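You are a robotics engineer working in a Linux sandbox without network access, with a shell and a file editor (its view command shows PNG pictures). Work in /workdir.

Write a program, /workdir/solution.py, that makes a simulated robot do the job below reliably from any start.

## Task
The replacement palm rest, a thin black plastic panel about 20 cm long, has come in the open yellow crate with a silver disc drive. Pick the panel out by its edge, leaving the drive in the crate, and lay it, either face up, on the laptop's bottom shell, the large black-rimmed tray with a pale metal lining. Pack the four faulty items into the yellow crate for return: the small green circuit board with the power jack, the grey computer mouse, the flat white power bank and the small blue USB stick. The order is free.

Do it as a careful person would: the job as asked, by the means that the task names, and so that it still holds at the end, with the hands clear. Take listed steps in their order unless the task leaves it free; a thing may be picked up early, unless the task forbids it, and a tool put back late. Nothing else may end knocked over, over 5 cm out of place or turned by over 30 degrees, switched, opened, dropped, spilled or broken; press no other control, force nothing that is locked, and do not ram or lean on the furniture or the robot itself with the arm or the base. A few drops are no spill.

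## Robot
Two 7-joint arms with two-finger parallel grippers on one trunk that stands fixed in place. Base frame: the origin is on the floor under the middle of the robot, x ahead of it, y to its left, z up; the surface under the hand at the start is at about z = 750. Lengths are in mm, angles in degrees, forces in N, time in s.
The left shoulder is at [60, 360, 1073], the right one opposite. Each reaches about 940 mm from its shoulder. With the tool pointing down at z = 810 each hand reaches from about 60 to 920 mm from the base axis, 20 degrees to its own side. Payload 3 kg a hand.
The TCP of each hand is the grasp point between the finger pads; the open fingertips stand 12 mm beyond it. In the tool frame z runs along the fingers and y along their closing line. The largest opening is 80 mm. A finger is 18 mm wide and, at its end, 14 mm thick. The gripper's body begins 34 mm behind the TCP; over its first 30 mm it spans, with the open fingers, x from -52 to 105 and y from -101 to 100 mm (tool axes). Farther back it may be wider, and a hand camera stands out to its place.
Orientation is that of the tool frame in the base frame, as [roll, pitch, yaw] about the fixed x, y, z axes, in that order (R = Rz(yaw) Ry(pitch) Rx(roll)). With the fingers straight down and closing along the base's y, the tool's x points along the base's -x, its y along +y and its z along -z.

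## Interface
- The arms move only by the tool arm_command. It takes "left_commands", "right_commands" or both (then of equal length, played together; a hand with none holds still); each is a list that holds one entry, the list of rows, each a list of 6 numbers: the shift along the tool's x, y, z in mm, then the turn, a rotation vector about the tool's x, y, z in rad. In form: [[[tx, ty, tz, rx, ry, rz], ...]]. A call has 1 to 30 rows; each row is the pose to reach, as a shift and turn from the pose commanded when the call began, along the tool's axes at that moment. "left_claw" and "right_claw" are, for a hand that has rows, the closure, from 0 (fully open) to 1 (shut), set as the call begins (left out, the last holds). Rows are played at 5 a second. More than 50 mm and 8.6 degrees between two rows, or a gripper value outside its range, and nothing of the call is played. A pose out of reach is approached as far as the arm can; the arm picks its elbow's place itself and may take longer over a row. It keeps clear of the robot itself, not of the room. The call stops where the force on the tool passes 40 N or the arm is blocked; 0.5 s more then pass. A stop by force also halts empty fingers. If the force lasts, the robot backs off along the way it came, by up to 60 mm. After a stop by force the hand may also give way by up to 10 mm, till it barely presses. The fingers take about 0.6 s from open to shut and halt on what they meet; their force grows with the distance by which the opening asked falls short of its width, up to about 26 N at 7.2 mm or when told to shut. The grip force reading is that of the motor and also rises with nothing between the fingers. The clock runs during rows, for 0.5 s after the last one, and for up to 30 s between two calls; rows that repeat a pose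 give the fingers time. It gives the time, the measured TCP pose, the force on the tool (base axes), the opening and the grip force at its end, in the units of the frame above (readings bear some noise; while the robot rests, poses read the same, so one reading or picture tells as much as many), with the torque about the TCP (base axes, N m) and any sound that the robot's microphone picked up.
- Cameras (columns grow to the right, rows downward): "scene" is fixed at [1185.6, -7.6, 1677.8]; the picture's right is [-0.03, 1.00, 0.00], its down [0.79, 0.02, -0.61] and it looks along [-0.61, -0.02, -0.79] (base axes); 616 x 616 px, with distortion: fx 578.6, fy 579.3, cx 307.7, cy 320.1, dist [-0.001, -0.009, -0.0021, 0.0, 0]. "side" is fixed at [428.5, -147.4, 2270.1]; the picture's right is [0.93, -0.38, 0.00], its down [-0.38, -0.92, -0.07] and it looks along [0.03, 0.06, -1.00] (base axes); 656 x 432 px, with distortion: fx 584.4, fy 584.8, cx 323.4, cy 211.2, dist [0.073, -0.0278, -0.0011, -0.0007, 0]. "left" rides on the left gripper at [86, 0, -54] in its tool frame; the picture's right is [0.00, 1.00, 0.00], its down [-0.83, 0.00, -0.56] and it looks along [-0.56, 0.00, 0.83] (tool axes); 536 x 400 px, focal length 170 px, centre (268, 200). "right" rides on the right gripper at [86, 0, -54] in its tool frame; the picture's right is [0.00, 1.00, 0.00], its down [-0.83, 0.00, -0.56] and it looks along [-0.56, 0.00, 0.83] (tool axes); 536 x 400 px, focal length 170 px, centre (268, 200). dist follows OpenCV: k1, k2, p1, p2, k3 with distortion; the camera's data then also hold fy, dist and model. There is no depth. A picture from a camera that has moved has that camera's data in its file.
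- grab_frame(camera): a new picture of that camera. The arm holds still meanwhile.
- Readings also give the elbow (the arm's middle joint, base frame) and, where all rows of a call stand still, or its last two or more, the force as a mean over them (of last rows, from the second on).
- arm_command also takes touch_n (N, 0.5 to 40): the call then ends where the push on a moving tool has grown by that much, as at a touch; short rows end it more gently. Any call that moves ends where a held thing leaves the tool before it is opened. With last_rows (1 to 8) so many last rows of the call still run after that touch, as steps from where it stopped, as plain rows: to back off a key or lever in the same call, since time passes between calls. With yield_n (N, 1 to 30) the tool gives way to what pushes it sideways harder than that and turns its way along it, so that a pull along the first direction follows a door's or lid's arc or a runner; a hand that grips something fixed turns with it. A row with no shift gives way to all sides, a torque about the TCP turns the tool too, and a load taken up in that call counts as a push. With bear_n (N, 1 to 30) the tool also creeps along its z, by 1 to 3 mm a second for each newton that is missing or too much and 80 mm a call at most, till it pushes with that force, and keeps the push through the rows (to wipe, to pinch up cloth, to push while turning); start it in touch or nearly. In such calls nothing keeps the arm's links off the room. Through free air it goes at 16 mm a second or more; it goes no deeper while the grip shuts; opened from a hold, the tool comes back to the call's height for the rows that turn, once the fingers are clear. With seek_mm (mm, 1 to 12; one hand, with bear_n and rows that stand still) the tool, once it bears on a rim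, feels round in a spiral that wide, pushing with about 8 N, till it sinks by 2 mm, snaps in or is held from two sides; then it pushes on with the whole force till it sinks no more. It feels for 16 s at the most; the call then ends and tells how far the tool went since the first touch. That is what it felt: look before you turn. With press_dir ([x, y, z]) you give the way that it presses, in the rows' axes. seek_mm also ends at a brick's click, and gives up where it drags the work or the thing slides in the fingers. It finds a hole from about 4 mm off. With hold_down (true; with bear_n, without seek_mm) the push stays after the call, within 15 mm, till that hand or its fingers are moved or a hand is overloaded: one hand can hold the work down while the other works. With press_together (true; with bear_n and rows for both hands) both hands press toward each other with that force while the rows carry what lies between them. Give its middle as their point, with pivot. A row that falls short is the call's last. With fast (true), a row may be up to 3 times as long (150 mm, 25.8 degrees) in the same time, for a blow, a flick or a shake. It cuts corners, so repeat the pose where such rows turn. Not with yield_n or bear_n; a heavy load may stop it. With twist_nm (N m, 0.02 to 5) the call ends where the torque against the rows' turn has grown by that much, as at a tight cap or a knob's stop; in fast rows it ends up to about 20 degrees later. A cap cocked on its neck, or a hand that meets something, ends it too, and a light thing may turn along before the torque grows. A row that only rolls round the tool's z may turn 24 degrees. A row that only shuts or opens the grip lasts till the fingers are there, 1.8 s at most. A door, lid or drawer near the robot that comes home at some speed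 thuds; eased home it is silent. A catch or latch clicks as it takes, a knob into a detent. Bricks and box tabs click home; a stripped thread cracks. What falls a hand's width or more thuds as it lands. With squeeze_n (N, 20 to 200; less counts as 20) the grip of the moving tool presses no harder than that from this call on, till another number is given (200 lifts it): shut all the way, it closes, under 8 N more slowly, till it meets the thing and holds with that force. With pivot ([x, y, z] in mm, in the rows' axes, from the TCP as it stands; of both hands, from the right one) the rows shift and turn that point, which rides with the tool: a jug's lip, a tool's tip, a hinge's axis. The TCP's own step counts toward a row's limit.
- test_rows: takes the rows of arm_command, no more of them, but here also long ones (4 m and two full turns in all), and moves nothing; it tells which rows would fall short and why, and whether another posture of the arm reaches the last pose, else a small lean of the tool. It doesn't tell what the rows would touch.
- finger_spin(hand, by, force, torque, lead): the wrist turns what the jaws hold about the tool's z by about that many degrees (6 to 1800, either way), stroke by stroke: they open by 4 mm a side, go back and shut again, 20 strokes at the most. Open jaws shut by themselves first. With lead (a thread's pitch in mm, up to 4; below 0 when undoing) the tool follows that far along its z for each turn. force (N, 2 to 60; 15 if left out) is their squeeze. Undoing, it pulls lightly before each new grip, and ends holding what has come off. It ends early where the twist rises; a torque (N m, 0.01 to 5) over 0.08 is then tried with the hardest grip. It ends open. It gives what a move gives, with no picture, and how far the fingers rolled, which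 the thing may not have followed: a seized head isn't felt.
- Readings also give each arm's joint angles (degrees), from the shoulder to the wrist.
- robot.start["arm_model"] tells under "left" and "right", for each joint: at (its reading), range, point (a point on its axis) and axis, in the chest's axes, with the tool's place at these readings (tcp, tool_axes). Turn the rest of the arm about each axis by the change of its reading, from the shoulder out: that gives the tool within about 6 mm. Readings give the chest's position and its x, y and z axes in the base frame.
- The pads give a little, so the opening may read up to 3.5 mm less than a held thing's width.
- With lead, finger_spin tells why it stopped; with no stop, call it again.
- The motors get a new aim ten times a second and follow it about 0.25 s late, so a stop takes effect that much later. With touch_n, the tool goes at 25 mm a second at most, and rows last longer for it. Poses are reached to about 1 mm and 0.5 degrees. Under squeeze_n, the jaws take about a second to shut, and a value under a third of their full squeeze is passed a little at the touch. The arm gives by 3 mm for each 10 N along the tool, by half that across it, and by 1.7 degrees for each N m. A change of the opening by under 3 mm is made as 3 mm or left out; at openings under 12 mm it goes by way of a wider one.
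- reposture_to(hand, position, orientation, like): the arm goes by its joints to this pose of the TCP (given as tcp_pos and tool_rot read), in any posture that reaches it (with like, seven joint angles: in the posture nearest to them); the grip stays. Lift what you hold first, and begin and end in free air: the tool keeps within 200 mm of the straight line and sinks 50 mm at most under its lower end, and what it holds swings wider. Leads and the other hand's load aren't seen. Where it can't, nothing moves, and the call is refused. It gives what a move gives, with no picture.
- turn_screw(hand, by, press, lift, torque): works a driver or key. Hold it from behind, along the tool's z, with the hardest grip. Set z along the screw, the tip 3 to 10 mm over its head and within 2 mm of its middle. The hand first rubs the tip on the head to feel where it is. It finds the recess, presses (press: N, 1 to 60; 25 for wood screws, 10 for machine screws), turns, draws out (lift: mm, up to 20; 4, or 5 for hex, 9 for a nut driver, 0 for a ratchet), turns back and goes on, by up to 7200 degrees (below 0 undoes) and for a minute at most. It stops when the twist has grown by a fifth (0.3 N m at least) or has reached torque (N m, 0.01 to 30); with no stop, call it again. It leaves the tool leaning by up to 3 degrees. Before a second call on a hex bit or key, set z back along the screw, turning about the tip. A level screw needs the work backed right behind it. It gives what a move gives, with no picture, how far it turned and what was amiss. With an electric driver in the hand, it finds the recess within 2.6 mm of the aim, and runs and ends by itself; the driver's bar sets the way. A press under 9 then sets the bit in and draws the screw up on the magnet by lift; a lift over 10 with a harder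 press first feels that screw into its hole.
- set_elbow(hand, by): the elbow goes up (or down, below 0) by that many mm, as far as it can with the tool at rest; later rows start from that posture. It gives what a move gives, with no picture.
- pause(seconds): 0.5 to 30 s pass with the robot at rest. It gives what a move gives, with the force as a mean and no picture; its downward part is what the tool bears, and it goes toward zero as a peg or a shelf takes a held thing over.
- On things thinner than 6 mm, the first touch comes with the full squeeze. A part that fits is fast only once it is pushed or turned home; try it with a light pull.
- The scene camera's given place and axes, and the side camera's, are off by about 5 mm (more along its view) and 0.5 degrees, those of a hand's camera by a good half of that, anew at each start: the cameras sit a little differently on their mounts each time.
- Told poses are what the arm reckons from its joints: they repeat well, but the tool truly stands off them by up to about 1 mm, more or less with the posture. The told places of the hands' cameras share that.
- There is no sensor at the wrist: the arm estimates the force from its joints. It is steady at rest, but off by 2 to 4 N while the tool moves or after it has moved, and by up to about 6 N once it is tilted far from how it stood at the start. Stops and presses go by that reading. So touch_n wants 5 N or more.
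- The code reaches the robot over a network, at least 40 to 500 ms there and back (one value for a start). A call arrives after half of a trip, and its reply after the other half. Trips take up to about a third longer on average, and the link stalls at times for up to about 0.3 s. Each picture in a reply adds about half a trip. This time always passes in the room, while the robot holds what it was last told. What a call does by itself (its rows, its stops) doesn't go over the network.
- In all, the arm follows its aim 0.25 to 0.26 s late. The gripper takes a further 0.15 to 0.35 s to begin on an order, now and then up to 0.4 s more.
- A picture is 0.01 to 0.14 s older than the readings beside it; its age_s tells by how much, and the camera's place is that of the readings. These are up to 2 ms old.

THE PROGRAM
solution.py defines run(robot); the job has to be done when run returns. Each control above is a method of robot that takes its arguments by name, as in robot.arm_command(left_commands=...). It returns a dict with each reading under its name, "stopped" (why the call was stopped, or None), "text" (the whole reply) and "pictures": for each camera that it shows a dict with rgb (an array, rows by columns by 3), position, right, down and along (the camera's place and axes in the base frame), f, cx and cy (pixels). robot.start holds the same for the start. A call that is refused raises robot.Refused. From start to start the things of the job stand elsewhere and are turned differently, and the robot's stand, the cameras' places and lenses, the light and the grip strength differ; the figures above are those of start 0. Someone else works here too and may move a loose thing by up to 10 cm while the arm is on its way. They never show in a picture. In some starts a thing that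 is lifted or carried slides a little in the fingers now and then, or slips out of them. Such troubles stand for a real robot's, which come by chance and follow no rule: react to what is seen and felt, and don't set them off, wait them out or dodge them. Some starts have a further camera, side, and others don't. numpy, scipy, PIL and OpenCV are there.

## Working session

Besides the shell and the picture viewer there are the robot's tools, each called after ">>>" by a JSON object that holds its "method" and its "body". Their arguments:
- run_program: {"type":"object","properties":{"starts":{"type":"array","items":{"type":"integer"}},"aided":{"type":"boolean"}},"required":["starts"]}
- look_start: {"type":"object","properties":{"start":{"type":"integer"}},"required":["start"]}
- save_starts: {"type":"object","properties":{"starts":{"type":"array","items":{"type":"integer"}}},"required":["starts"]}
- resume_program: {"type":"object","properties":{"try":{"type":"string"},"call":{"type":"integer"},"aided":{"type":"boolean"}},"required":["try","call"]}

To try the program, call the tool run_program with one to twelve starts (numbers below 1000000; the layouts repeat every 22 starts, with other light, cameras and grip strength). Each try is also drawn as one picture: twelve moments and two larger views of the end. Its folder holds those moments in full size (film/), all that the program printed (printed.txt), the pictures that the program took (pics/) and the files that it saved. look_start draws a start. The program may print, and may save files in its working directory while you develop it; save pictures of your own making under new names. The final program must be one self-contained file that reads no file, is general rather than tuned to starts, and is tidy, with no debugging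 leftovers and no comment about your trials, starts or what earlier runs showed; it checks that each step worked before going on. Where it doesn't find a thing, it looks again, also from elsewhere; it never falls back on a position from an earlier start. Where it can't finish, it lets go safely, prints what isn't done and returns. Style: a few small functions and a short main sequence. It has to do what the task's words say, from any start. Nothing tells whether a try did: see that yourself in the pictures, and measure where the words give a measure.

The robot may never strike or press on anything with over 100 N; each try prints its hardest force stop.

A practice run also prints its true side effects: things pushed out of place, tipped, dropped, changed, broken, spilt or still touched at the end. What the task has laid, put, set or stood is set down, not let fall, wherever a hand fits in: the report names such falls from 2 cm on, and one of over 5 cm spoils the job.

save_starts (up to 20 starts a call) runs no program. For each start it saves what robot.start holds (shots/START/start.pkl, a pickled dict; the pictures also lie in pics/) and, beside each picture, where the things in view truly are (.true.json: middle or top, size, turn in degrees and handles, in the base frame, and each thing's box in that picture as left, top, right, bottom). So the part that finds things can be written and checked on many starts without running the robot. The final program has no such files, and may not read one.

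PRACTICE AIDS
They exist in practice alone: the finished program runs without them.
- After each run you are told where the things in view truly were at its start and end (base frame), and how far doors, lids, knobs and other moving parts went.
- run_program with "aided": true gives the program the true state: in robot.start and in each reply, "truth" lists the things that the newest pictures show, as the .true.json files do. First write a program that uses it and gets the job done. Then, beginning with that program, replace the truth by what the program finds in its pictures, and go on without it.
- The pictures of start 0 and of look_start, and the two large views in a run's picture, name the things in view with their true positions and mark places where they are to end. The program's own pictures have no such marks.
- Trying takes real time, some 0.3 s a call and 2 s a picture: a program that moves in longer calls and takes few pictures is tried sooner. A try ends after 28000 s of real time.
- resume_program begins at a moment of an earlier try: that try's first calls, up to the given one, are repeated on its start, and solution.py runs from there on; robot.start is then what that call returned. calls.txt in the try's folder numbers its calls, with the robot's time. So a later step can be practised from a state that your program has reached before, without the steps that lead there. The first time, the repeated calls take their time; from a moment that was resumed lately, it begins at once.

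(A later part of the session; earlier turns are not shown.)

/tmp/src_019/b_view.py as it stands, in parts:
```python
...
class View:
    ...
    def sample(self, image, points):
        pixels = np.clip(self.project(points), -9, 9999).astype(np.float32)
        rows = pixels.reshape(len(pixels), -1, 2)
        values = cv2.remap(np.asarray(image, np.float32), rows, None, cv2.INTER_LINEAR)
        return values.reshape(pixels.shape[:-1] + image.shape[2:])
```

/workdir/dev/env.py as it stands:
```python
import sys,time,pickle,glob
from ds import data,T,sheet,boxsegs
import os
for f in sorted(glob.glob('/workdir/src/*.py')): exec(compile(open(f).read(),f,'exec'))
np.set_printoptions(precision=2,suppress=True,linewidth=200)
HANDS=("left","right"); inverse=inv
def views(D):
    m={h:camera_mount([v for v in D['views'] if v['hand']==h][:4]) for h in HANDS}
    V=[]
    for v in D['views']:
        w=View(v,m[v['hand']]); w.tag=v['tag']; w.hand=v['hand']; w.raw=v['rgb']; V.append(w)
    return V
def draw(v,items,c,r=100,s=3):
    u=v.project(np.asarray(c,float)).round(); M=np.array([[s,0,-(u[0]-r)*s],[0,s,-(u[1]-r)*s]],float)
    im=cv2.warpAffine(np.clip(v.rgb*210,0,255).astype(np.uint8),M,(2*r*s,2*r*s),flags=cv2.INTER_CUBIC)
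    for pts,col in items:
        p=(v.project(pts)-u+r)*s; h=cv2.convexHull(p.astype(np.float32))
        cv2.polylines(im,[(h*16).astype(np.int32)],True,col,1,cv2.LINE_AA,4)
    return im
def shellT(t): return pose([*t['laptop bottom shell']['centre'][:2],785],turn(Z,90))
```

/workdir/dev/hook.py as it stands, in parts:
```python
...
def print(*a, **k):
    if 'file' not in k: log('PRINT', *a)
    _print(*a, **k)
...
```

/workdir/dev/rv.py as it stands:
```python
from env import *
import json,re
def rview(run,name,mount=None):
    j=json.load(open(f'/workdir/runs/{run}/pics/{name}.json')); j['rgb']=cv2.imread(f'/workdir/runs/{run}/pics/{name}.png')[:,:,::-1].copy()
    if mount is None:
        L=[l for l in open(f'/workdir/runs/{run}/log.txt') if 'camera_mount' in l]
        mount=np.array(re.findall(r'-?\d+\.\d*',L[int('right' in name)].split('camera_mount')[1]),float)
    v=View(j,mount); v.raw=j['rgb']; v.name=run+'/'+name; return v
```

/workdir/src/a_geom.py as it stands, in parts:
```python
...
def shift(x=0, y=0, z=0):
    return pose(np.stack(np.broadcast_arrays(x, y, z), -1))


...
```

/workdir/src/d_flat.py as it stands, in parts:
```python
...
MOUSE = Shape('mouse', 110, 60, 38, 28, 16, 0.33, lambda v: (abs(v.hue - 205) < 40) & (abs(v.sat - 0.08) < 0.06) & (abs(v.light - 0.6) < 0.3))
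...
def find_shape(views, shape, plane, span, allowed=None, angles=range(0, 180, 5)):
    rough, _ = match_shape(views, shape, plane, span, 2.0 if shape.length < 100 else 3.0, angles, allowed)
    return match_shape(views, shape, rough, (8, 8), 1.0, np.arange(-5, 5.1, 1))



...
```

```bash
cd /workdir; ls runs/020_start13; cat runs/020_start13/printed.txt; grep -h -i -e 'left the' -e 'slip' -e 'held' runs/0[12]*/log.txt | cut -c1-330 | tail -30; sed -n 1,3p runs/020_start13/calls.txt
```

```text
calls.txt
film
film.png
log.txt
pics
printed.txt
solution.py
Setback: the left arm was stopped: stopped in row 7 (left hand): the held thing left the tool; the commanded pose is now the measured one
Setback: the left arm was stopped: stopped in row 7 (left hand): the held thing left the tool; the commanded pose is now the measured one
Setback: the left arm was stopped: stopped in row 5 (left hand): the held thing left the tool; the commanded pose is now the measured one
Setback: the right arm was stopped: stopped in row 8 (right hand): the held thing left the tool; the commanded pose is now the measured one
Setback: the fingers came down on something beside the mouse
Setback: the fingers came down on something beside the mouse
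Setback: the fingers came down on something beside the mouse
Setback: the fingers came down on something beside the mouse
Not done: packing the mouse.
sim 474 s, real 708 s
 683.8  781 #284       arm l 21 [ 542.8  159.4 1010.1] [180. -15. 162.] w 0.0 F [-1.0, 3.5, 0.6] q [ -3   9  26 115  -3  72   6]  stopped in row 5 (left hand): the held thing left the tool; the commanded pose is now the measured one
 683.8  781 #284 PRINT Setback: the left arm was stopped: stopped in row 5 (left hand): the held thing left the tool; the commanded pose is now the measured one
 826.8 1012 #335       arm l 10 [570.2 335.9 980. ] [180.  12.  17.] w 57.8 F [-1.8, 1.2, 0.2] q [ -20    7   22  123    2   62 -162]  stopped in row 10 (left hand): the held thing left the tool; the commanded pose is now the measured one
 826.8 1012 #335 PRINT Setback: the left arm was stopped: stopped in row 10 (left hand): the held thing left the tool; the commanded pose is now the measured one
 927.8 1172 #371       arm r 10 [ 454.5 -450.8  925.4] [-180.  -15. -114.] w 22.2 F [2.6, -0.2, -0.9] q [ -4  -8  -4 151 -23  43 -57]  stopped in row 8 (right hand): the held thing left the tool; the commanded pose is now the measured one
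 927.8 1172 #371 PRINT Setback: the right arm was stopped: stopped in row 8 (right hand): the held thing left the tool; the commanded pose is now the measured one
 264.2  379 #118       arm l 10 [419.7 374.6 890.4] [180. -30. 167.] w 14.8 F [2.8, -0.6, 0.1] q [ -6   3   7 143  -7  64  -7]  stopped in row 7 (left hand): the held thing left the tool; the commanded pose is now the measured one
 264.2  379 #118 PRINT Setback: the left arm was stopped: stopped in row 7 (left hand): the held thing left the tool; the commanded pose is now the measured one
 287.7  410 #132       arm l 10 [413.  378.2 890.5] [180. -30. 162.] w 38.6 F [1.9, -1.5, 0.4] q [ -5   2   6 145 -10  63 -10]  stopped in row 7 (left hand): the held thing left the tool; the commanded pose is now the measured one
 287.7  410 #132 PRINT Setback: the left arm was stopped: stopped in row 7 (left hand): the held thing left the tool; the commanded pose is now the measured one
 311.0  442 #146       arm l 10 [413.3 379.3 843.9] [-180.  -30.  161.] w 0.0 F [2.8, -0.6, 2.4] q [ -4   9   5 145 -12  56 -10]  stopped in row 5 (left hand): the held thing left the tool; the commanded pose is now the measured one
 311.0  442 #146 PRINT Setback: the left arm was stopped: stopped in row 5 (left hand): the held thing left the tool; the commanded pose is now the measured one
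 391.3  567 #188       arm r 18 [ 401.2 -303.8 1009.2] [ 178.  -12. -134.] w 0.0 F [0.1, -0.2, 0.0] q [-16 -28  28 152   7  65 -42]  stopped in row 8 (right hand): the held thing left the tool; the commanded pose is now the measured one
 391.3  567 #188 PRINT Setback: the right arm was stopped: stopped in row 8 (right hand): the held thing left the tool; the commanded pose is now the measured one
 327.4  496 #139       arm r 10 [ 469.7 -255.7  953.1] [-180.  -15. -159.] w 11.4 F [-0.9, -0.6, 0.1] q [ 15  -3   0 139  -2  59  -5]  stopped in row 9 (right hand): the held thing left the tool; the commanded pose is now the measured one
 327.4  496 #139 PRINT Setback: the right arm was stopped: stopped in row 9 (right hand): the held thing left the tool; the commanded pose is now the measured one
1 1.6 s arm_command
2 4.6 s arm_command
3 6.2 s arm_command
```

```bash
cd /workdir; dev/lg 020_start13 | awk '$1>200 && $1<395' | grep -v best_ways | cut -c1-170
```

```text
 203.2 287 #91 arm r 13 [ 320.7 -137.2 1105.7] [-180. -0. -133.] w 80.0 F [-1.8, -0.2, -1.3] q [ 4 -45 31 148 22 74 -26] 
 207.1 291 #92 arm r 12 [307.4 260.6 982.5] [180. 0. -90.] w 80.0 F [-0.1, 0.4, -2.3] q [ 26 37 52 95 -31 64 -3] 
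 209.3 294 #93 arm r 8 [308. 261.6 794.3] [-180. 0. -90.] w 80.0 F [-1.8, 0.2, -0.6] q [ 33 53 41 96 -45 48 4] 
 209.3 295 #94 find_shape ('circuit board', ([306., 263., 750., 90.]), 0.91, ([305, 261, 757], -90, 0), 'pic', 23)
 211.8 298 #95 arm r 6 [307.9 261.4 794.5] [-180. 0. -90.] w 69.9 F [-1.3, 0.1, -0.7] q [ 33 53 41 96 -45 48 4] 
 213.7 302 #96 arm r 4 [306. 260.9 764.6] [-180. -0. -90.] w 69.9 F [-0.1, 0.7, -1.4] q [ 35 56 39 94 -46 47 4] 
 216.2 305 #97 arm r 6 [306.1 260.8 764.7] [-180. -0. -90.] w 38.9 F [0, 0.9, -1.4] q [ 35 56 39 94 -46 47 4] 
 216.2 305 #97 INHAND power jack board [-0.2 0.1 7.7] tilt 0
 219.0 309 #98 arm r 10 [308.7 260.7 979.9] [180. -0. -90.] w 38.9 F [-0.2, 0.3, -0.1] q [ 26 38 52 95 -32 64 -3] 
 219.0 309 #98 pick ('right', ([ 0. , 0. , 14.5]), (-0.0))
 220.0 310 #99 arm r 1 [ 307.9 260.8 1009.6] [180. -0. -90.] w 38.9 F [-1, -0.2, -1.6] q [ 26 36 53 93 -30 67 -4] 
 223.2 315 #100 arm r 9 [ 427.5 -5.8 1010.3] [-180. -16. -62.] w 38.9 F [-1.8, 0.1, -1.7] q [-17 2 66 126 -19 60 -59] 
 223.2 315 #100 INHAND power jack board [-1.6 0.1 10.3] tilt 16
 223.2 317 #101 fit_crate [-0.9 -1.4 0. 0. 0. 0.2] 30.2 [377.9 1.6 118.7] ([377, 2, 812], 118, 0)
 225.6 321 #102 arm r 3 [427.4 -7.9 949.9] [-180. -16. -61.] w 38.9 F [-1.4, 0, -0.2] q [-13 12 62 129 -32 56 -49] 
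 225.6 321 #102 INHAND power jack board [-6.4 -0.2 10.6] tilt 16
 232.3 334 #103 truth moved power jack board [426, -5, 938] -> [427, -4, 787] -62.0 16
 232.3 334 #103 arm r 20 [428.5 -6.3 798.5] [-180. -16. -62.] w 38.9 F [-0.6, 1.8, -0.5] q [ 2 35 44 126 -57 48 -30] 
 234.6 337 #104 truth moved power jack board [427, -4, 787] -> [427, -4, 774] -62.0 0
 234.6 337 #104 arm r 6 [428.5 -6.3 798.6] [-180. -16. -62.] w 48.7 F [-0.6, 1.5, -0.3] q [ 2 35 44 126 -57 48 -30] 
 237.7 341 #105 arm r 12 [ 426.5 -6.8 1010.3] [-180. -16. -62.] w 48.7 F [-1.7, 0.8, -0.6] q [-17 1 66 127 -19 60 -59] 
 240.0 344 #106 arm r 6 [ 426.5 -6.8 1010.1] [-180. -16. -62.] w 79.8 F [-2.2, 1.1, -0.7] q [-17 1 66 127 -19 60 -59] 
 241.2 346 #107 arm r 2 [392.6 24.9 989.4] [-180. -26. -62.] w 79.8 F [-1.9, 0.1, -2.5] q [ -6 13 65 122 -36 71 -40] 
 241.2 347 #108 find_shape ('circuit board', ([428.7, -2.8, 754. , 117.5]), 0.69, ([427, -4, 774], -62, 0), 'pic', 25)
 241.2 347 #108 find_shape ('circuit board', ([428.3, -4.1, 770. , 118.5]), 0.68, ([427, -4, 774], -62, 0), 'pic', 25)
 241.2 347 #108 find_shape ('circuit board', ([428.9, -7.2, 790. , 118.5]), 0.55, ([427, -4, 774], -62, 0), 'pic', 25)
 241.2 347 #108 see_packed ('circuit board', True)
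 244.9 351 #109 arm r 8 [ 393.2 26.1 1239.4] [180. -26. -62.] w 79.8 F [-0.9, 0.2, -1.2] q [-13 -5 69 96 -19 98 -64] 
 249.2 355 #110 arm r 18 [ 330.4 -570.4 1239.4] [180. 0. 180.] w 79.8 F [-1.1, 0.9, 0] q [-41 -38 2 129 1 89 -39] 
 251.9 359 #111 arm l 10 [427.9 368. 989.9] [180. -20. 180.] w 79.8 F [0.6, 0.7, 2.6] q [ -8 -13 6 143 1 70 -2] 
 251.9 361 #112 find_shape ('power bank', ([443. , 369.3, 750. , 167. ]), 0.85, ([442, 369, 758], 77, 0), 'pic', 26)
 255.2 366 #113 arm l 3 [419.6 375.4 980.7] [180. -30. 167.] w 79.8 F [1.8, -0.3, 2.5] q [ -6 -8 7 139 -6 77 -10] 
 257.7 369 #114 arm l 8 [419. 374.1 797.1] [-180. -30. 167.] w 79.8 F [2.4, 0.3, 2.1] q [ -6 17 6 142 -10 51 -4] 
 257.7 370 #115 find_shape ('power bank', ([443.8, 368.1, 750. , 167. ]), 0.42, ([442, 369, 758], 77, 0), 'pic', 27)
 260.0 372 #116 arm l 4 [419.8 374.7 767.5] [180. -30. 167.] w 79.8 F [3.2, -0.5, 1.6] q [ -6 22 5 141 -12 47 -3] 
 262.3 375 #117 arm l 6 [419.5 374.7 767.7] [180. -30. 167.] w 67.6 F [2.6, 0.4, 2.6] q [ -6 22 5 141 -12 47 -3] 
 262.3 375 #117 INHAND power bank [-24.8 0.4 -3. ] tilt 0
 264.2 379 #118 truth moved power bank [442, 370, 758] -> [436, 372, 758] 73.0 0
 264.2 379 #118 arm l 10 [419.7 374.6 890.4] [180. -30. 167.] w 14.8 F [2.8, -0.6, 0.1] q [ -6 3 7 143 -7 64 -7] row 7 (left hand): the held thing left the tool; the comm
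 264.2 379 #118 PRINT Setback: the left arm was stopped: row 7 (left hand): the held thing left the tool; the commanded pose is now the measured one
 266.1 381 #119 arm l 6 [419.7 374.7 890.5] [180. -30. 167.] w 0.0 F [2.4, -0.9, 0.4] q [ -6 3 7 143 -7 64 -7] 
 268.4 384 #120 arm l 6 [419.7 374.7 890.5] [180. -30. 167.] w 15.9 F [2.3, -1, 0.5] q [ -6 3 7 143 -7 64 -7] 
 269.9 386 #121 arm l 4 [434.1 371.1 916.2] [180. -30. 167.] w 15.9 F [2.8, -0.2, 1.1] q [ -6 2 7 139 -7 68 -8] 
 271.0 387 #122 arm l 2 [434.1 371. 980.1] [180. -30. 167.] w 15.9 F [2.1, 1.7, 1.6] q [ -6 -5 7 136 -6 78 -9] 
 274.1 390 #123 arm l 6 [434. 371. 980.1] [180. -30. 167.] w 79.8 F [2.1, 1.4, 2] q [ -6 -5 7 136 -6 78 -9] 
 275.0 391 #124 arm l 1 [434.2 371.1 990.6] [180. -30. 167.] w 79.8 F [1, -1.7, 1.1] q [ -6 -6 7 136 -6 79 -10] 
 276.3 393 #125 arm l 3 [428.3 369.8 989.7] [-180. -20. 180.] w 79.8 F [2.4, -0.1, 2] q [ -7 -13 5 143 1 70 -2] 
 276.3 394 #126 find_shape ('power bank', ([436.7, 371.3, 750. , 162. ]), 0.86, ([436, 372, 758], 73, 0), 'pic', 28)
 279.0 398 #127 arm l 3 [413.7 378.2 980.7] [180. -30. 162.] w 79.8 F [1.5, 1, 2.3] q [ -5 -9 7 140 -8 77 -13] 
 281.3 400 #128 arm l 8 [413.5 378.5 797.3] [180. -30. 162.] w 79.8 F [1.3, 0.8, 3.6] q [ -5 16 5 144 -14 50 -6] 
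 281.3 402 #129 find_shape ('power bank', ([436.7, 371.3, 750. , 163. ]), 0.43, ([436, 372, 758], 73, 0), 'pic', 29)
 283.6 404 #130 arm l 4 [413.7 379.1 768.4] [-180. -30. 162.] w 79.8 F [4.2, -0.7, 2.8] q [ -5 22 4 142 -15 46 -6] 
 285.8 407 #131 arm l 6 [413.8 379.2 768.5] [-180. -30. 162.] w 67.6 F [3.8, -2, 2.3] q [ -5 21 4 142 -14 46 -6] 
 285.8 407 #131 INHAND power bank [-25.5 0. -2.6] tilt 0
 287.7 410 #132 arm l 10 [413. 378.2 890.5] [180. -30. 162.] w 38.6 F [1.9, -1.5, 0.4] q [ -5 2 6 145 -10 63 -10] row 7 (left hand): the held thing left the tool; the com
 287.7 410 #132 PRINT Setback: the left arm was stopped: row 7 (left hand): the held thing left the tool; the commanded pose is now the measured one
 289.6 413 #133 arm l 6 [412.9 378.2 890.5] [180. -30. 162.] w 0.0 F [1.6, -0.9, 0.9] q [ -5 2 6 145 -10 63 -10] 
 291.9 415 #134 arm l 6 [413. 378.2 890.5] [180. -30. 162.] w 15.9 F [1.5, -1, 1.1] q [ -5 2 6 145 -10 63 -10] 
 293.4 417 #135 arm l 4 [426.9 373.3 916.9] [180. -30. 162.] w 15.9 F [3.1, -0.3, 2.8] q [ -5 0 6 141 -9 67 -11] 
 294.5 418 #136 arm l 2 [427.1 373.2 979.5] [180. -30. 162.] w 15.9 F [2.7, -0.9, 0.3] q [ -4 -7 6 138 -8 77 -13] 
 297.2 420 #137 arm l 6 [427. 373.1 979.6] [180. -30. 162.] w 80.0 F [3.3, -0.9, 0.5] q [ -4 -7 6 138 -8 77 -12] 
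 298.1 422 #138 arm l 1 [427. 373.1 989.7] [180. -30. 162.] w 80.0 F [1, -0.8, 1.3] q [ -4 -8 6 138 -8 78 -13] 
 299.4 424 #139 arm l 3 [422.1 371.7 989.9] [ 180. -20. -180.] w 80.0 F [2, 0.6, 0.1] q [ -6 -14 4 144 0 70 -2] 
 299.4 425 #140 find_shape ('power bank', ([435.8, 371.7, 750. , 161. ]), 0.84, ([434, 372, 758], 72, 0), 'pic', 30)
 302.3 430 #141 arm l 4 [412.5 379.1 980.2] [-180. -30. 161.] w 80.0 F [3.2, -0.2, 4.3] q [ -4 -9 6 141 -8 77 -14] 
 304.6 433 #142 arm l 8 [412.8 379.6 798.5] [-180. -30. 161.] w 80.0 F [0.9, -0.8, 1.3] q [ -4 16 4 144 -14 50 -7] 
 304.6 434 #143 find_shape ('power bank', ([435.8, 371.7, 750. , 162. ]), 0.44, ([434, 372, 758], 72, 0), 'pic', 31)
 306.9 436 #144 arm l 4 [413.2 379.6 767.7] [-180. -30. 161.] w 80.0 F [0.8, -0.4, 2.5] q [ -4 21 4 143 -15 46 -6] 
 309.2 439 #145 arm l 6 [413. 379.5 767.9] [180. -30. 161.] w 67.6 F [1.6, -0.4, 3.1] q [ -4 21 4 143 -15 46 -6] 
 309.2 439 #145 INHAND power bank [-24.8 0.9 -2.9] tilt 0
 311.0 442 #146 arm l 10 [413.3 379.3 843.9] [-180. -30. 161.] w 0.0 F [2.8, -0.6, 2.4] q [ -4 9 5 145 -12 56 -10] row 5 (left hand): the held thing left the tool; the co
 311.0 442 #146 PRINT Setback: the left arm was stopped: row 5 (left hand): the held thing left the tool; the commanded pose is now the measured one
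 312.9 444 #147 arm l 6 [413.3 379.3 844. ] [-180. -30. 161.] w 0.0 F [2.9, -0.6, 2.6] q [ -4 9 5 145 -12 56 -10] 
 315.2 447 #148 arm l 6 [413.3 379.3 844. ] [-180. -30. 161.] w 15.9 F [3, -0.6, 2.7] q [ -4 9 5 145 -12 56 -10] 
 316.6 449 #149 arm l 4 [427.6 374.4 869.6] [-180. -30. 161.] w 15.9 F [-0.7, -0.1, 0.9] q [ -4 7 5 142 -11 60 -10] 
 318.1 452 #150 arm l 4 [427. 374.7 980.2] [-180. -30. 161.] w 15.9 F [1.7, -0.1, 1.1] q [ -4 -7 6 138 -8 77 -14] 
 320.6 454 #151 arm l 6 [426.9 374.5 980.3] [-180. -30. 161.] w 80.0 F [2.1, 0.4, 2.2] q [ -4 -7 6 138 -8 77 -14] 
 321.6 455 #152 arm l 1 [427.1 374.4 989.8] [-180. -30. 161.] w 80.0 F [2.4, -0.5, -0.3] q [ -4 -8 6 138 -8 78 -14] 
 322.8 457 #153 arm l 3 [453.2 371.7 990.1] [ 180. -28. -180.] w 80.0 F [0.7, -1.2, 3] q [ -6 -3 4 133 0 79 -1] 
 322.8 458 #154 find_shape ('power bank', ([434.8, 372. , 750. , 160. ]), 0.88, ([433, 372, 758], 71, 0), 'pic', 32)
 325.5 461 #155 arm l 3 [412.3 380.1 980.3] [180. -30. 160.] w 80.0 F [2.9, -1.6, 2.8] q [ -4 -9 5 141 -9 77 -15] 
 327.8 465 #156 arm l 8 [411.7 379. 798.6] [-180. -30. 160.] w 80.0 F [2.1, -0.9, 3] q [ -4 16 4 144 -14 49 -8] 
 327.8 466 #157 find_shape ('power bank', ([434.5, 371.1, 750. , 161. ]), 0.46, ([433, 372, 758], 71, 0), 'pic', 33)
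 330.1 469 #158 arm l 4 [412.6 380.7 767.2] [180. -30. 160.] w 80.0 F [2.8, 2.1, 3.2] q [ -3 21 3 143 -16 45 -6] 
 332.4 473 #159 arm l 6 [412.5 380.7 767. ] [180. -30. 160.] w 67.6 F [2.3, 0.8, 2.7] q [ -3 21 3 143 -16 45 -6] 
 332.4 473 #159 INHAND power bank [-24.3 0.2 -3.6] tilt 0
 335.1 478 #160 arm l 10 [412.5 380. 980.7] [180. -30. 160.] w 67.6 F [3.3, -1.1, -1] q [ -3 -9 5 141 -9 77 -14] 
 335.1 478 #160 pick ('left', ([-29.5, -0. , 3.1]), (30.0))
 336.7 481 #161 arm l 4 [ 412.1 380.4 1118.6] [180. -30. 160.] w 67.6 F [1.1, -0.7, -1.7] q [ -3 -17 4 128 -8 98 -18] 
 338.3 484 #162 rep l 0 [ 369.5 25. 1120. ] [180. 4. 118.] w 67.6 F [2.6, 0.5, -1.4] q [ 14 -23 30 133 14 64 -26] like [ 2. -18. 45. 143. 19. 47. -28.] 
 339.8 487 #163 arm l 4 [ 369.2 24.6 1010.1] [180. 4. 119.] w 67.6 F [2.1, 0.4, 0.1] q [ 14 -15 33 144 13 46 -23] 
 341.3 489 #164 arm l 4 [ 369.2 25. 1120.1] [180. 4. 119.] w 67.6 F [2.5, 0, -3.8] q [ 15 -23 29 133 14 64 -25] 
 342.2 491 #165 rep l 0 [ 364.4 21.8 1119.7] [180. 4. 118.] w 67.6 F [3.1, -0.2, -1.5] q [ 15 -23 29 133 14 64 -24] like [ 2. -18. 45. 143. 19. 47. -28.] 
 343.7 493 #166 arm l 4 [ 363.3 21.9 1009.7] [-180. 4. 118.] w 67.6 F [1.6, 0.2, -0.5] q [ 15 -16 32 144 13 46 -23] 
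 344.8 495 #167 arm l 2 [ 395.5 40. 1010.1] [-180. 4. 119.] w 67.6 F [0.9, -0.8, -1.6] q [ 13 -13 30 142 11 46 -26] 
 344.8 495 #167 INHAND power bank [-24.6 0.8 -1.1] tilt 30
 344.8 496 #168 fit_crate [-1.4 -1. 0. 0. 0. 0.3] 33.6 [377.8 0.9 118.8] ([377, 2, 812], 118, 0)
 346.4 498 #169 arm l 3 [395.1 40.2 950.9] [-180. 4. 118.] w 67.6 F [-0.2, -0.5, -0.7] q [ 12 -6 32 146 8 36 -24] 
 351.5 507 #170 truth moved power bank [407, 19, 954] -> [408, 18, 849] 29.0 29
 351.5 507 #170 arm l 13 [395.6 39.8 846.6] [180. 4. 118.] w 67.6 F [2.9, 1.1, -0.2] q [ 15 12 26 147 -12 20 -10] 
 354.8 513 #171 truth moved power bank [408, 18, 849] -> [407, 19, 796] 29.0 2
 354.8 513 #171 arm l 12 [395.8 39.2 804.5] [-180. -24. 118.] w 67.6 F [1.6, -0.4, -0.4] q [ 22 27 23 126 -21 54 -1] 
 357.0 515 #172 truth moved power bank [407, 19, 796] -> [407, 19, 791] 29.0 2
 357.0 515 #172 arm l 6 [395.8 39.2 804.5] [-180. -24. 118.] w 77.7 F [1.9, -0.6, 1.6] q [ 22 27 23 126 -21 54 -1] 
 360.9 520 #173 arm l 16 [ 395.8 39.9 1009.9] [-180. 4. 119.] w 77.7 F [2.7, -0.1, 0.9] q [ 12 -13 32 142 12 46 -27] 
 362.8 522 #174 arm l 6 [ 395.8 39.8 1009.6] [-180. 4. 119.] w 77.7 F [2.4, 0, 0.9] q [ 12 -13 32 142 12 46 -26] 
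 364.1 524 #175 arm l 3 [387.7 33. 990.1] [180. -16. 119.] w 77.7 F [1.9, -0.8, -0.3] q [ 10 0 36 129 -5 67 -12] 
 364.1 525 #176 find_shape ('power bank', ([413.4, 12.8, 754. , 119.5]), 0.66, ([407, 19, 791], 29, 2), 'pic', 35)
 364.1 525 #176 find_shape ('power bank', ([412.6, 12.4, 770. , 118.5]), 0.91, ([407, 19, 791], 29, 2), 'pic', 35)
 364.1 525 #176 find_shape ('power bank', ([407.8, 21.1, 790. , 118.5]), 0.87, ([407, 19, 791], 29, 2), 'pic', 35)
 364.1 525 #176 see_packed ('power bank', True)
 367.3 530 #177 arm l 8 [ 387. 34. 1240.2] [-180. -16. 119.] w 77.7 F [2.6, -0.9, -0.8] q [ 10 -8 33 99 0 103 -18] 
 371.2 533 #178 arm l 16 [ 330.3 570. 1240.3] [180. 0. 180.] w 77.7 F [1.4, 0.4, 1.2] q [-18 -40 -14 129 -9 90 -28] 
 374.3 537 #179 arm r 8 [ 401.1 -522.3 990. ] [-180. -20. -180.] w 79.8 F [-0.3, -0.4, -0.7] q [-39 -13 17 143 -5 68 -21] 
 374.3 539 #180 find_shape ('mouse', ([ 413., -518., 750., 175.]), 0.84, ([413, -518, 769], -95, 0), 'pic', 36)
 377.7 544 #181 arm r 2 [ 416.4 -517.4 979.6] [-180. -15. 175.] w 79.8 F [-0.9, -0.4, -0.2] q [-39 -12 17 144 -1 62 -17] 
 379.8 546 #182 arm r 7 [ 415.7 -518.2 819.1] [180. -15. 175.] w 79.8 F [-1, 0.2, 0.3] q [-39 11 15 148 -13 37 -7] 
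 379.8 549 #183 find_shape ('mouse', ([ 413.9, -519.1, 750. , 174. ]), 0.77, ([413, -518, 769], -95, 0), 'pic', 37)
 382.9 553 #184 arm r 7 [ 416.9 -518.7 766.4] [-180. -15. 175.] w 79.8 F [-0.3, 0.3, 0.8] q [-39 21 13 146 -20 29 -2] 
 385.2 555 #185 arm r 6 [ 416.7 -518.7 766.6] [-180. -15. 175.] w 59.7 F [0, 0.6, 0.4] q [-39 21 13 146 -20 29 -2] 
 385.2 555 #185 INHAND computer mouse [ 4.2 0.4 -1.4] tilt 0
 387.9 561 #186 arm r 10 [ 415.9 -518.8 979.9] [180. -15. 175.] w 59.7 F [0.3, -0.1, -2.5] q [-39 -12 17 144 -1 62 -18] 
 387.9 561 #186 pick ('right', ([-1.2, -0. , 16.7]), (15.0))
 388.9 563 #187 arm r 1 [ 415.6 -518.9 1010.2] [180. -15. 175.] w 59.7 F [0.2, -0.8, -2.1] q [-39 -15 16 142 0 67 -19] 
 391.3 567 #188 truth moved computer mouse [412, -519, 1012] -> [321, -184, 120] 167.0 115
 391.3 567 #188 arm r 18 [ 401.2 -303.8 1009.2] [ 178. -12. -134.] w 0.0 F [0.1, -0.2, 0] q [-16 -28 28 152 7 65 -42] row 8 (right hand): the held thing left the tool; th
 391.3 567 #188 PRINT Setback: the right arm was stopped: row 8 (right hand): the held thing left the tool; the commanded pose is now the measured one
 393.2 570 #189 truth moved computer mouse [321, -184, 120] -> [820, 4, 18] 47.0 176
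 393.2 570 #189 arm r 6 [ 401.4 -304. 1009.2] [ 178. -12. -134.] w 0.0 F [0.2, 0.1, 0] q [-16 -28 28 152 7 65 -42] 
```

```bash
cd /workdir/dev; ls ../runs/020_start18/pics | sed -n 60,100p | tr '\n' ' '; cat mont.py; dev=1; ../dev/lg 019_start0 | grep -e 'left the' -e 'truth moved' -e INHAND | cut -c1-150 | tail -50
```

```text
127_right.png 135_right.json 135_right.png 140_left.json 140_left.png 144_left.json 144_left.png 151_left.json 151_left.png 160_left.json 160_left.png 165_right.json 165_right.png 168_right.json 168_right.png 179_right.json 179_right.png 181_right.json 181_right.png 183_right.json 183_right.png 186_right.json 186_right.png 188_right.json 188_right.png 190_right.json 190_right.png 192_right.json 192_right.png 194_right.json 194_right.png 197_right.json 197_right.png 206_right.json 206_right.png 209_right.json 209_right.png 218_right.json 218_right.png 221_right.json 221_right.png import sys,cv2,numpy as np,glob
# usage: mont.py out cols scale files...
out,cols,sc=sys.argv[1],int(sys.argv[2]),float(sys.argv[3])
ims=[]
for f in sys.argv[4:]:
    im=cv2.imread(f); im=cv2.resize(im,None,fx=sc,fy=sc,interpolation=cv2.INTER_CUBIC if sc>1 else cv2.INTER_AREA)
    cv2.putText(im,f.split('/')[-1][:-4],(4,14),0,0.5,(0,0,255),1); ims.append(im)
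H=max(i.shape[0] for i in ims);W=max(i.shape[1] for i in ims)
ims=[cv2.copyMakeBorder(i,0,H-i.shape[0],0,W-i.shape[1],0) for i in ims]
while len(ims)%cols: ims.append(ims[0]*0)
cv2.imwrite('/workdir/v/'+out+'.png',np.vstack([np.hstack(ims[i:i+cols]) for i in range(0,len(ims),cols)]))
 100.7 113 #41 INHAND palm rest [ 9.8 1.3 100.4] tilt 0
 106.5 123 #42 truth moved palm rest [460, -50, 881] -> [495, -48, 897] 140.0 5
 106.5 123 #42 truth moved disc drive [456, -58, 890] -> [487, -50, 907] 147.0 5
 112.2 135 #43 truth moved palm rest [495, -48, 897] -> [516, -26, 851] 139.0 53
 112.2 135 #43 truth moved parts bin [524, -16, 812] -> [531, -8, 812] -131.0 0
 112.2 135 #43 truth moved disc drive [487, -50, 907] -> [537, 18, 807] 139.0 51
 117.8 144 #44 truth moved disc drive [537, 18, 807] -> [525, 3, 760] 139.0 0
 126.7 156 #47 truth moved palm rest [853, 28, 1051] -> [853, 27, 870] -90.0 150
 130.1 161 #48 truth moved palm rest [853, 27, 870] -> [857, 28, 831] -90.0 154
 130.1 161 #48 INHAND palm rest [ 8.8 -1.9 100. ] tilt 154
 131.6 164 #49 INHAND palm rest [ 8.8 -5.2 99.3] tilt 155
 136.7 170 #51 truth moved palm rest [857, 28, 830] -> [849, 28, 808] -91.0 163
 141.3 178 #52 truth moved palm rest [849, 28, 808] -> [853, 23, 785] -92.0 178
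 677.5 772 #281 INHAND usb stick [-7.7 0.4 9.9] tilt 0
 683.8 781 #284 truth moved usb stick [562, 194, 999] -> [552, 169, 754] -12.0 0
 683.8 781 #284 arm l 21 [ 542.8 159.4 1010.1] [180. -15. 162.] w 0.0 F [-1, 3.5, 0.6] q [ -3 9 26 115 -3 72 6] row 5 (left hand): the held thing left
 683.8 781 #284 PRINT Setback: the left arm was stopped: row 5 (left hand): the held thing left the tool; the commanded pose is now the measured one
 706.5 813 #295 truth moved usb stick [552, 169, 754] -> [549, 166, 755] 4.0 0
 706.5 813 #295 INHAND usb stick [ 2.6 -0.2 20. ] tilt 0
 725.0 841 #301 truth moved usb stick [497, 46, 930] -> [497, 47, 788] -130.0 33
 727.5 845 #302 truth moved usb stick [497, 47, 788] -> [495, 44, 771] -130.0 0
 766.2 910 #315 INHAND power jack board [ 1. -0.2 7. ] tilt 0
 785.3 941 #321 truth moved power jack board [474, -8, 943] -> [474, -8, 786] -41.0 7
 787.9 946 #322 truth moved power jack board [474, -8, 786] -> [474, -8, 774] -41.0 0
 823.8 1004 #334 INHAND power bank [-13.9 -0.3 10.9] tilt 0
 826.8 1012 #335 truth moved power bank [554, 331, 758] -> [557, 332, 758] -73.0 0
 826.8 1012 #335 arm l 10 [570.2 335.9 980. ] [180. 12. 17.] w 57.8 F [-1.8, 1.2, 0.2] q [ -20 7 22 123 2 62 -162] row 10 (left hand): the held thing 
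 826.8 1012 #335 PRINT Setback: the left arm was stopped: row 10 (left hand): the held thing left the tool; the commanded pose is now the measured one
 872.2 1086 #350 INHAND power bank [-14.6 -0.5 11.7] tilt 0
 889.3 1118 #356 truth moved power bank [529, -9, 935] -> [528, -8, 795] -41.0 8
 893.6 1125 #358 truth moved power bank [529, -8, 793] -> [529, -8, 790] -41.0 5
 925.3 1168 #370 INHAND computer mouse [-4.2 -0.2 -4.4] tilt 0
 927.8 1172 #371 truth moved computer mouse [456, -447, 769] -> [438, -517, 769] 7.0 0
 927.8 1172 #371 arm r 10 [ 454.5 -450.8 925.4] [-180. -15. -114.] w 22.2 F [2.6, -0.2, -0.9] q [ -4 -8 -4 151 -23 43 -57] row 8 (right hand): the hel
 927.8 1172 #371 PRINT Setback: the right arm was stopped: row 8 (right hand): the held thing left the tool; the commanded pose is now the measured on
 968.6 1225 #386 INHAND computer mouse [-4.5 0.5 -4.6] tilt 0
 987.5 1259 #392 truth moved computer mouse [526, -12, 953] -> [526, -11, 818] 138.0 2
```

```bash
cd /workdir/dev; P=../runs/020_start18/pics; python mont.py a 3 1 $P/165_right.png $P/168_right.png $P/179_right.png $P/183_right.png $P/188_right.png $P/194_right.png
```

```text
(no output)
```

View /workdir/v/a.png

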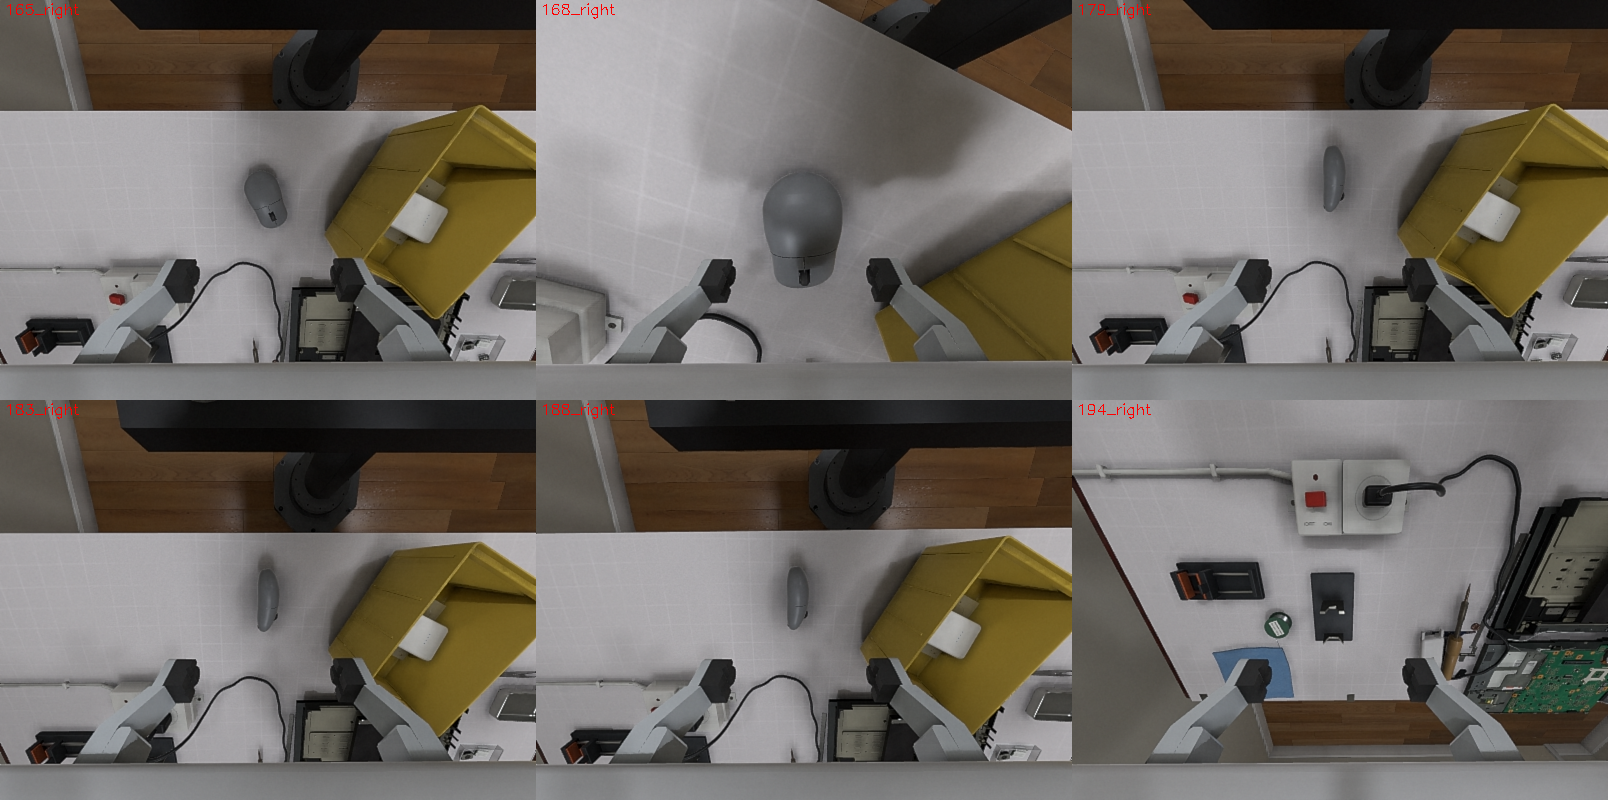

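```bash
cd /workdir/dev; cat > d.py <<'E'
from rv import *
col=lambda v: (abs(v.hue - 205) < 40) & (abs(v.sat - 0.08) < 0.06) & (abs(v.light - 0.65) < 0.23)
UP=replace(MOUSE,colour=col)
cands={'up':MOUSE,'up2':UP}
for w,r,l in ((36,18,30),(34,17,30),(32,16,30),(38,19,30)): cands[f's{w}']=replace(UP,width=w,radius=r,level=l,height=62)
for n,c in (('165_right',(473,-255)),('179_right',(434,-263)),('181_right',(434,-263)),('183_right',(434,-263)),('186_right',(434,-263)),('188_right',(434,-263)),('194_right',(826,-530)),('206_right',(826,-530))):
    v=rview('020_start18',n); out=[]
    for k,sh in cands.items():
        p,s=find_shape([v],sh,shift(*c,750),(100,100)); out.append(f'{k} {p[0,3]:.0f},{p[1,3]:.0f},{np.degrees(np.arctan2(p[1,0],p[0,0])):.0f} {s:.2f}')
    pt=np.array([[[*c,780.]]]) if c[0]<800 else np.array([[[800,-530,770.]]])
    print(n,' | '.join(out),[round(float(v.sample(a,pt)[0,0]),2) for a in (v.hue,v.sat,v.light)])
E
python d.py; cat ds.py | head -40
```

```text
165_right up 474,-255,22 0.68 | up2 474,-255,22 0.65 | s36 471,-265,25 0.39 | s34 462,-246,19 0.38 | s32 472,-267,24 0.39 | s38 471,-264,24 0.39 [203.25, 0.05, 0.52]
179_right up 435,-275,0 0.22 | up2 435,-275,0 0.22 | s36 437,-264,0 0.57 | s34 436,-264,0 0.57 | s32 436,-266,176 0.58 | s38 440,-264,0 0.52 [205.89, 0.05, 0.63]
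181_right up 438,-266,0 0.36 | up2 438,-266,0 0.28 | s36 434,-270,175 0.36 | s34 434,-271,-4 0.39 | s32 435,-272,177 0.42 | s38 434,-270,175 0.35 [197.52, 0.04, 0.43]
183_right up 438,-274,0 0.20 | up2 451,-253,175 0.18 | s36 442,-263,178 0.50 | s34 441,-264,-2 0.50 | s32 437,-266,176 0.52 | s38 442,-263,-2 0.45 [207.53, 0.06, 0.62]
186_right up 441,-253,177 0.28 | up2 441,-253,177 0.27 | s36 455,-254,167 0.26 | s34 456,-254,165 0.28 | s32 457,-253,166 0.29 | s38 451,-254,170 0.24 [160.53, 0.02, 0.43]
188_right up 446,-278,168 0.23 | up2 446,-278,168 0.22 | s36 436,-263,178 0.54 | s34 436,-264,178 0.53 | s32 436,-266,175 0.56 | s38 436,-263,-3 0.50 [204.14, 0.06, 0.63]
194_right up 827,-539,3 0.37 | up2 830,-519,1 0.04 | s36 822,-508,-1 0.06 | s34 822,-507,-1 0.07 | s32 822,-506,-1 0.08 | s38 822,-509,-1 0.05 [202.74, 0.08, 0.37]
206_right up 827,-540,4 0.36 | up2 828,-521,-1 0.10 | s36 826,-511,-1 0.14 | s34 826,-510,-1 0.15 | s32 824,-508,0 0.17 | s38 826,-512,-1 0.13 [203.31, 0.08, 0.39]
import pickle,glob,numpy as np,cv2
def data(s):
    f=glob.glob(f'/workdir/runs/01[56]_start{s}/data.pkl')[0]
    return pickle.load(open(f,'rb'))
def sheet(ims,out,cols,sc=1,labels=None):
    o=[]
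    for i,im in enumerate(ims):
        im=np.ascontiguousarray(im)
        if im.ndim==2: im=cv2.cvtColor(np.clip(im,0,255).astype(np.uint8),cv2.COLOR_GRAY2RGB)
        im=np.clip(im,0,255).astype(np.uint8)
        if sc!=1: im=cv2.resize(im,None,fx=sc,fy=sc,interpolation=cv2.INTER_CUBIC if sc>1 else cv2.INTER_AREA)
        im=im.copy()
        if labels: cv2.putText(im,str(labels[i]),(4,14),0,0.5,(255,0,0),1)
        o.append(im)
    H=max(i.shape[0] for i in o);W=max(i.shape[1] for i in o)
    o=[cv2.copyMakeBorder(i,0,H-i.shape[0],0,W-i.shape[1],0) for i in o]
    while len(o)%cols: o.append(o[0]*0)
    cv2.imwrite('/workdir/v/'+out+'.png',np.vstack([np.hstack(o[i:i+cols]) for i in range(0,len(o),cols)])[:,:,::-1])
from vis import proj
from lib0 import *
def T(D): 
    t={x['name']:x for x in D['start']['truth']}
    for v in D['views']:
        for k,x in v['truth'].items(): t.setdefault(k,x)
    return t
def crop(v,c,r=90,s=4):
    u=proj(v,c).round().astype(int); M=np.array([[s,0,-(u[0]-r)*s+(s-1)/2],[0,s,-(u[1]-r)*s+(s-1)/2]],float)
    im=cv2.warpAffine(v['rgb'],M,(2*r*s,2*r*s),flags=cv2.INTER_CUBIC)
    w=dict(v); w.update(f=v['f']*s,cx=(v['cx']-u[0]+r)*s,cy=(v['cy']-u[1]+r)*s,rgb=im); return w
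def wire(w,segs,col=(0,255,255)):
    for a,b in segs:
        p=proj(w,np.array([a,b]))-0.5
        if np.isfinite(p).all(): cv2.line(w['rgb'],tuple((p[0]*16).astype(int).tolist()),tuple((p[1]*16).astype(int).tolist()),col,1,cv2.LINE_AA,4)
def boxsegs(lo,hi):
    import itertools
    P=list(itertools.product(*zip(lo,hi))); return np.array([(a,b) for a in P for b in P if a<b and sum(x!=y for x,y in zip(a,b))==1],float)
```

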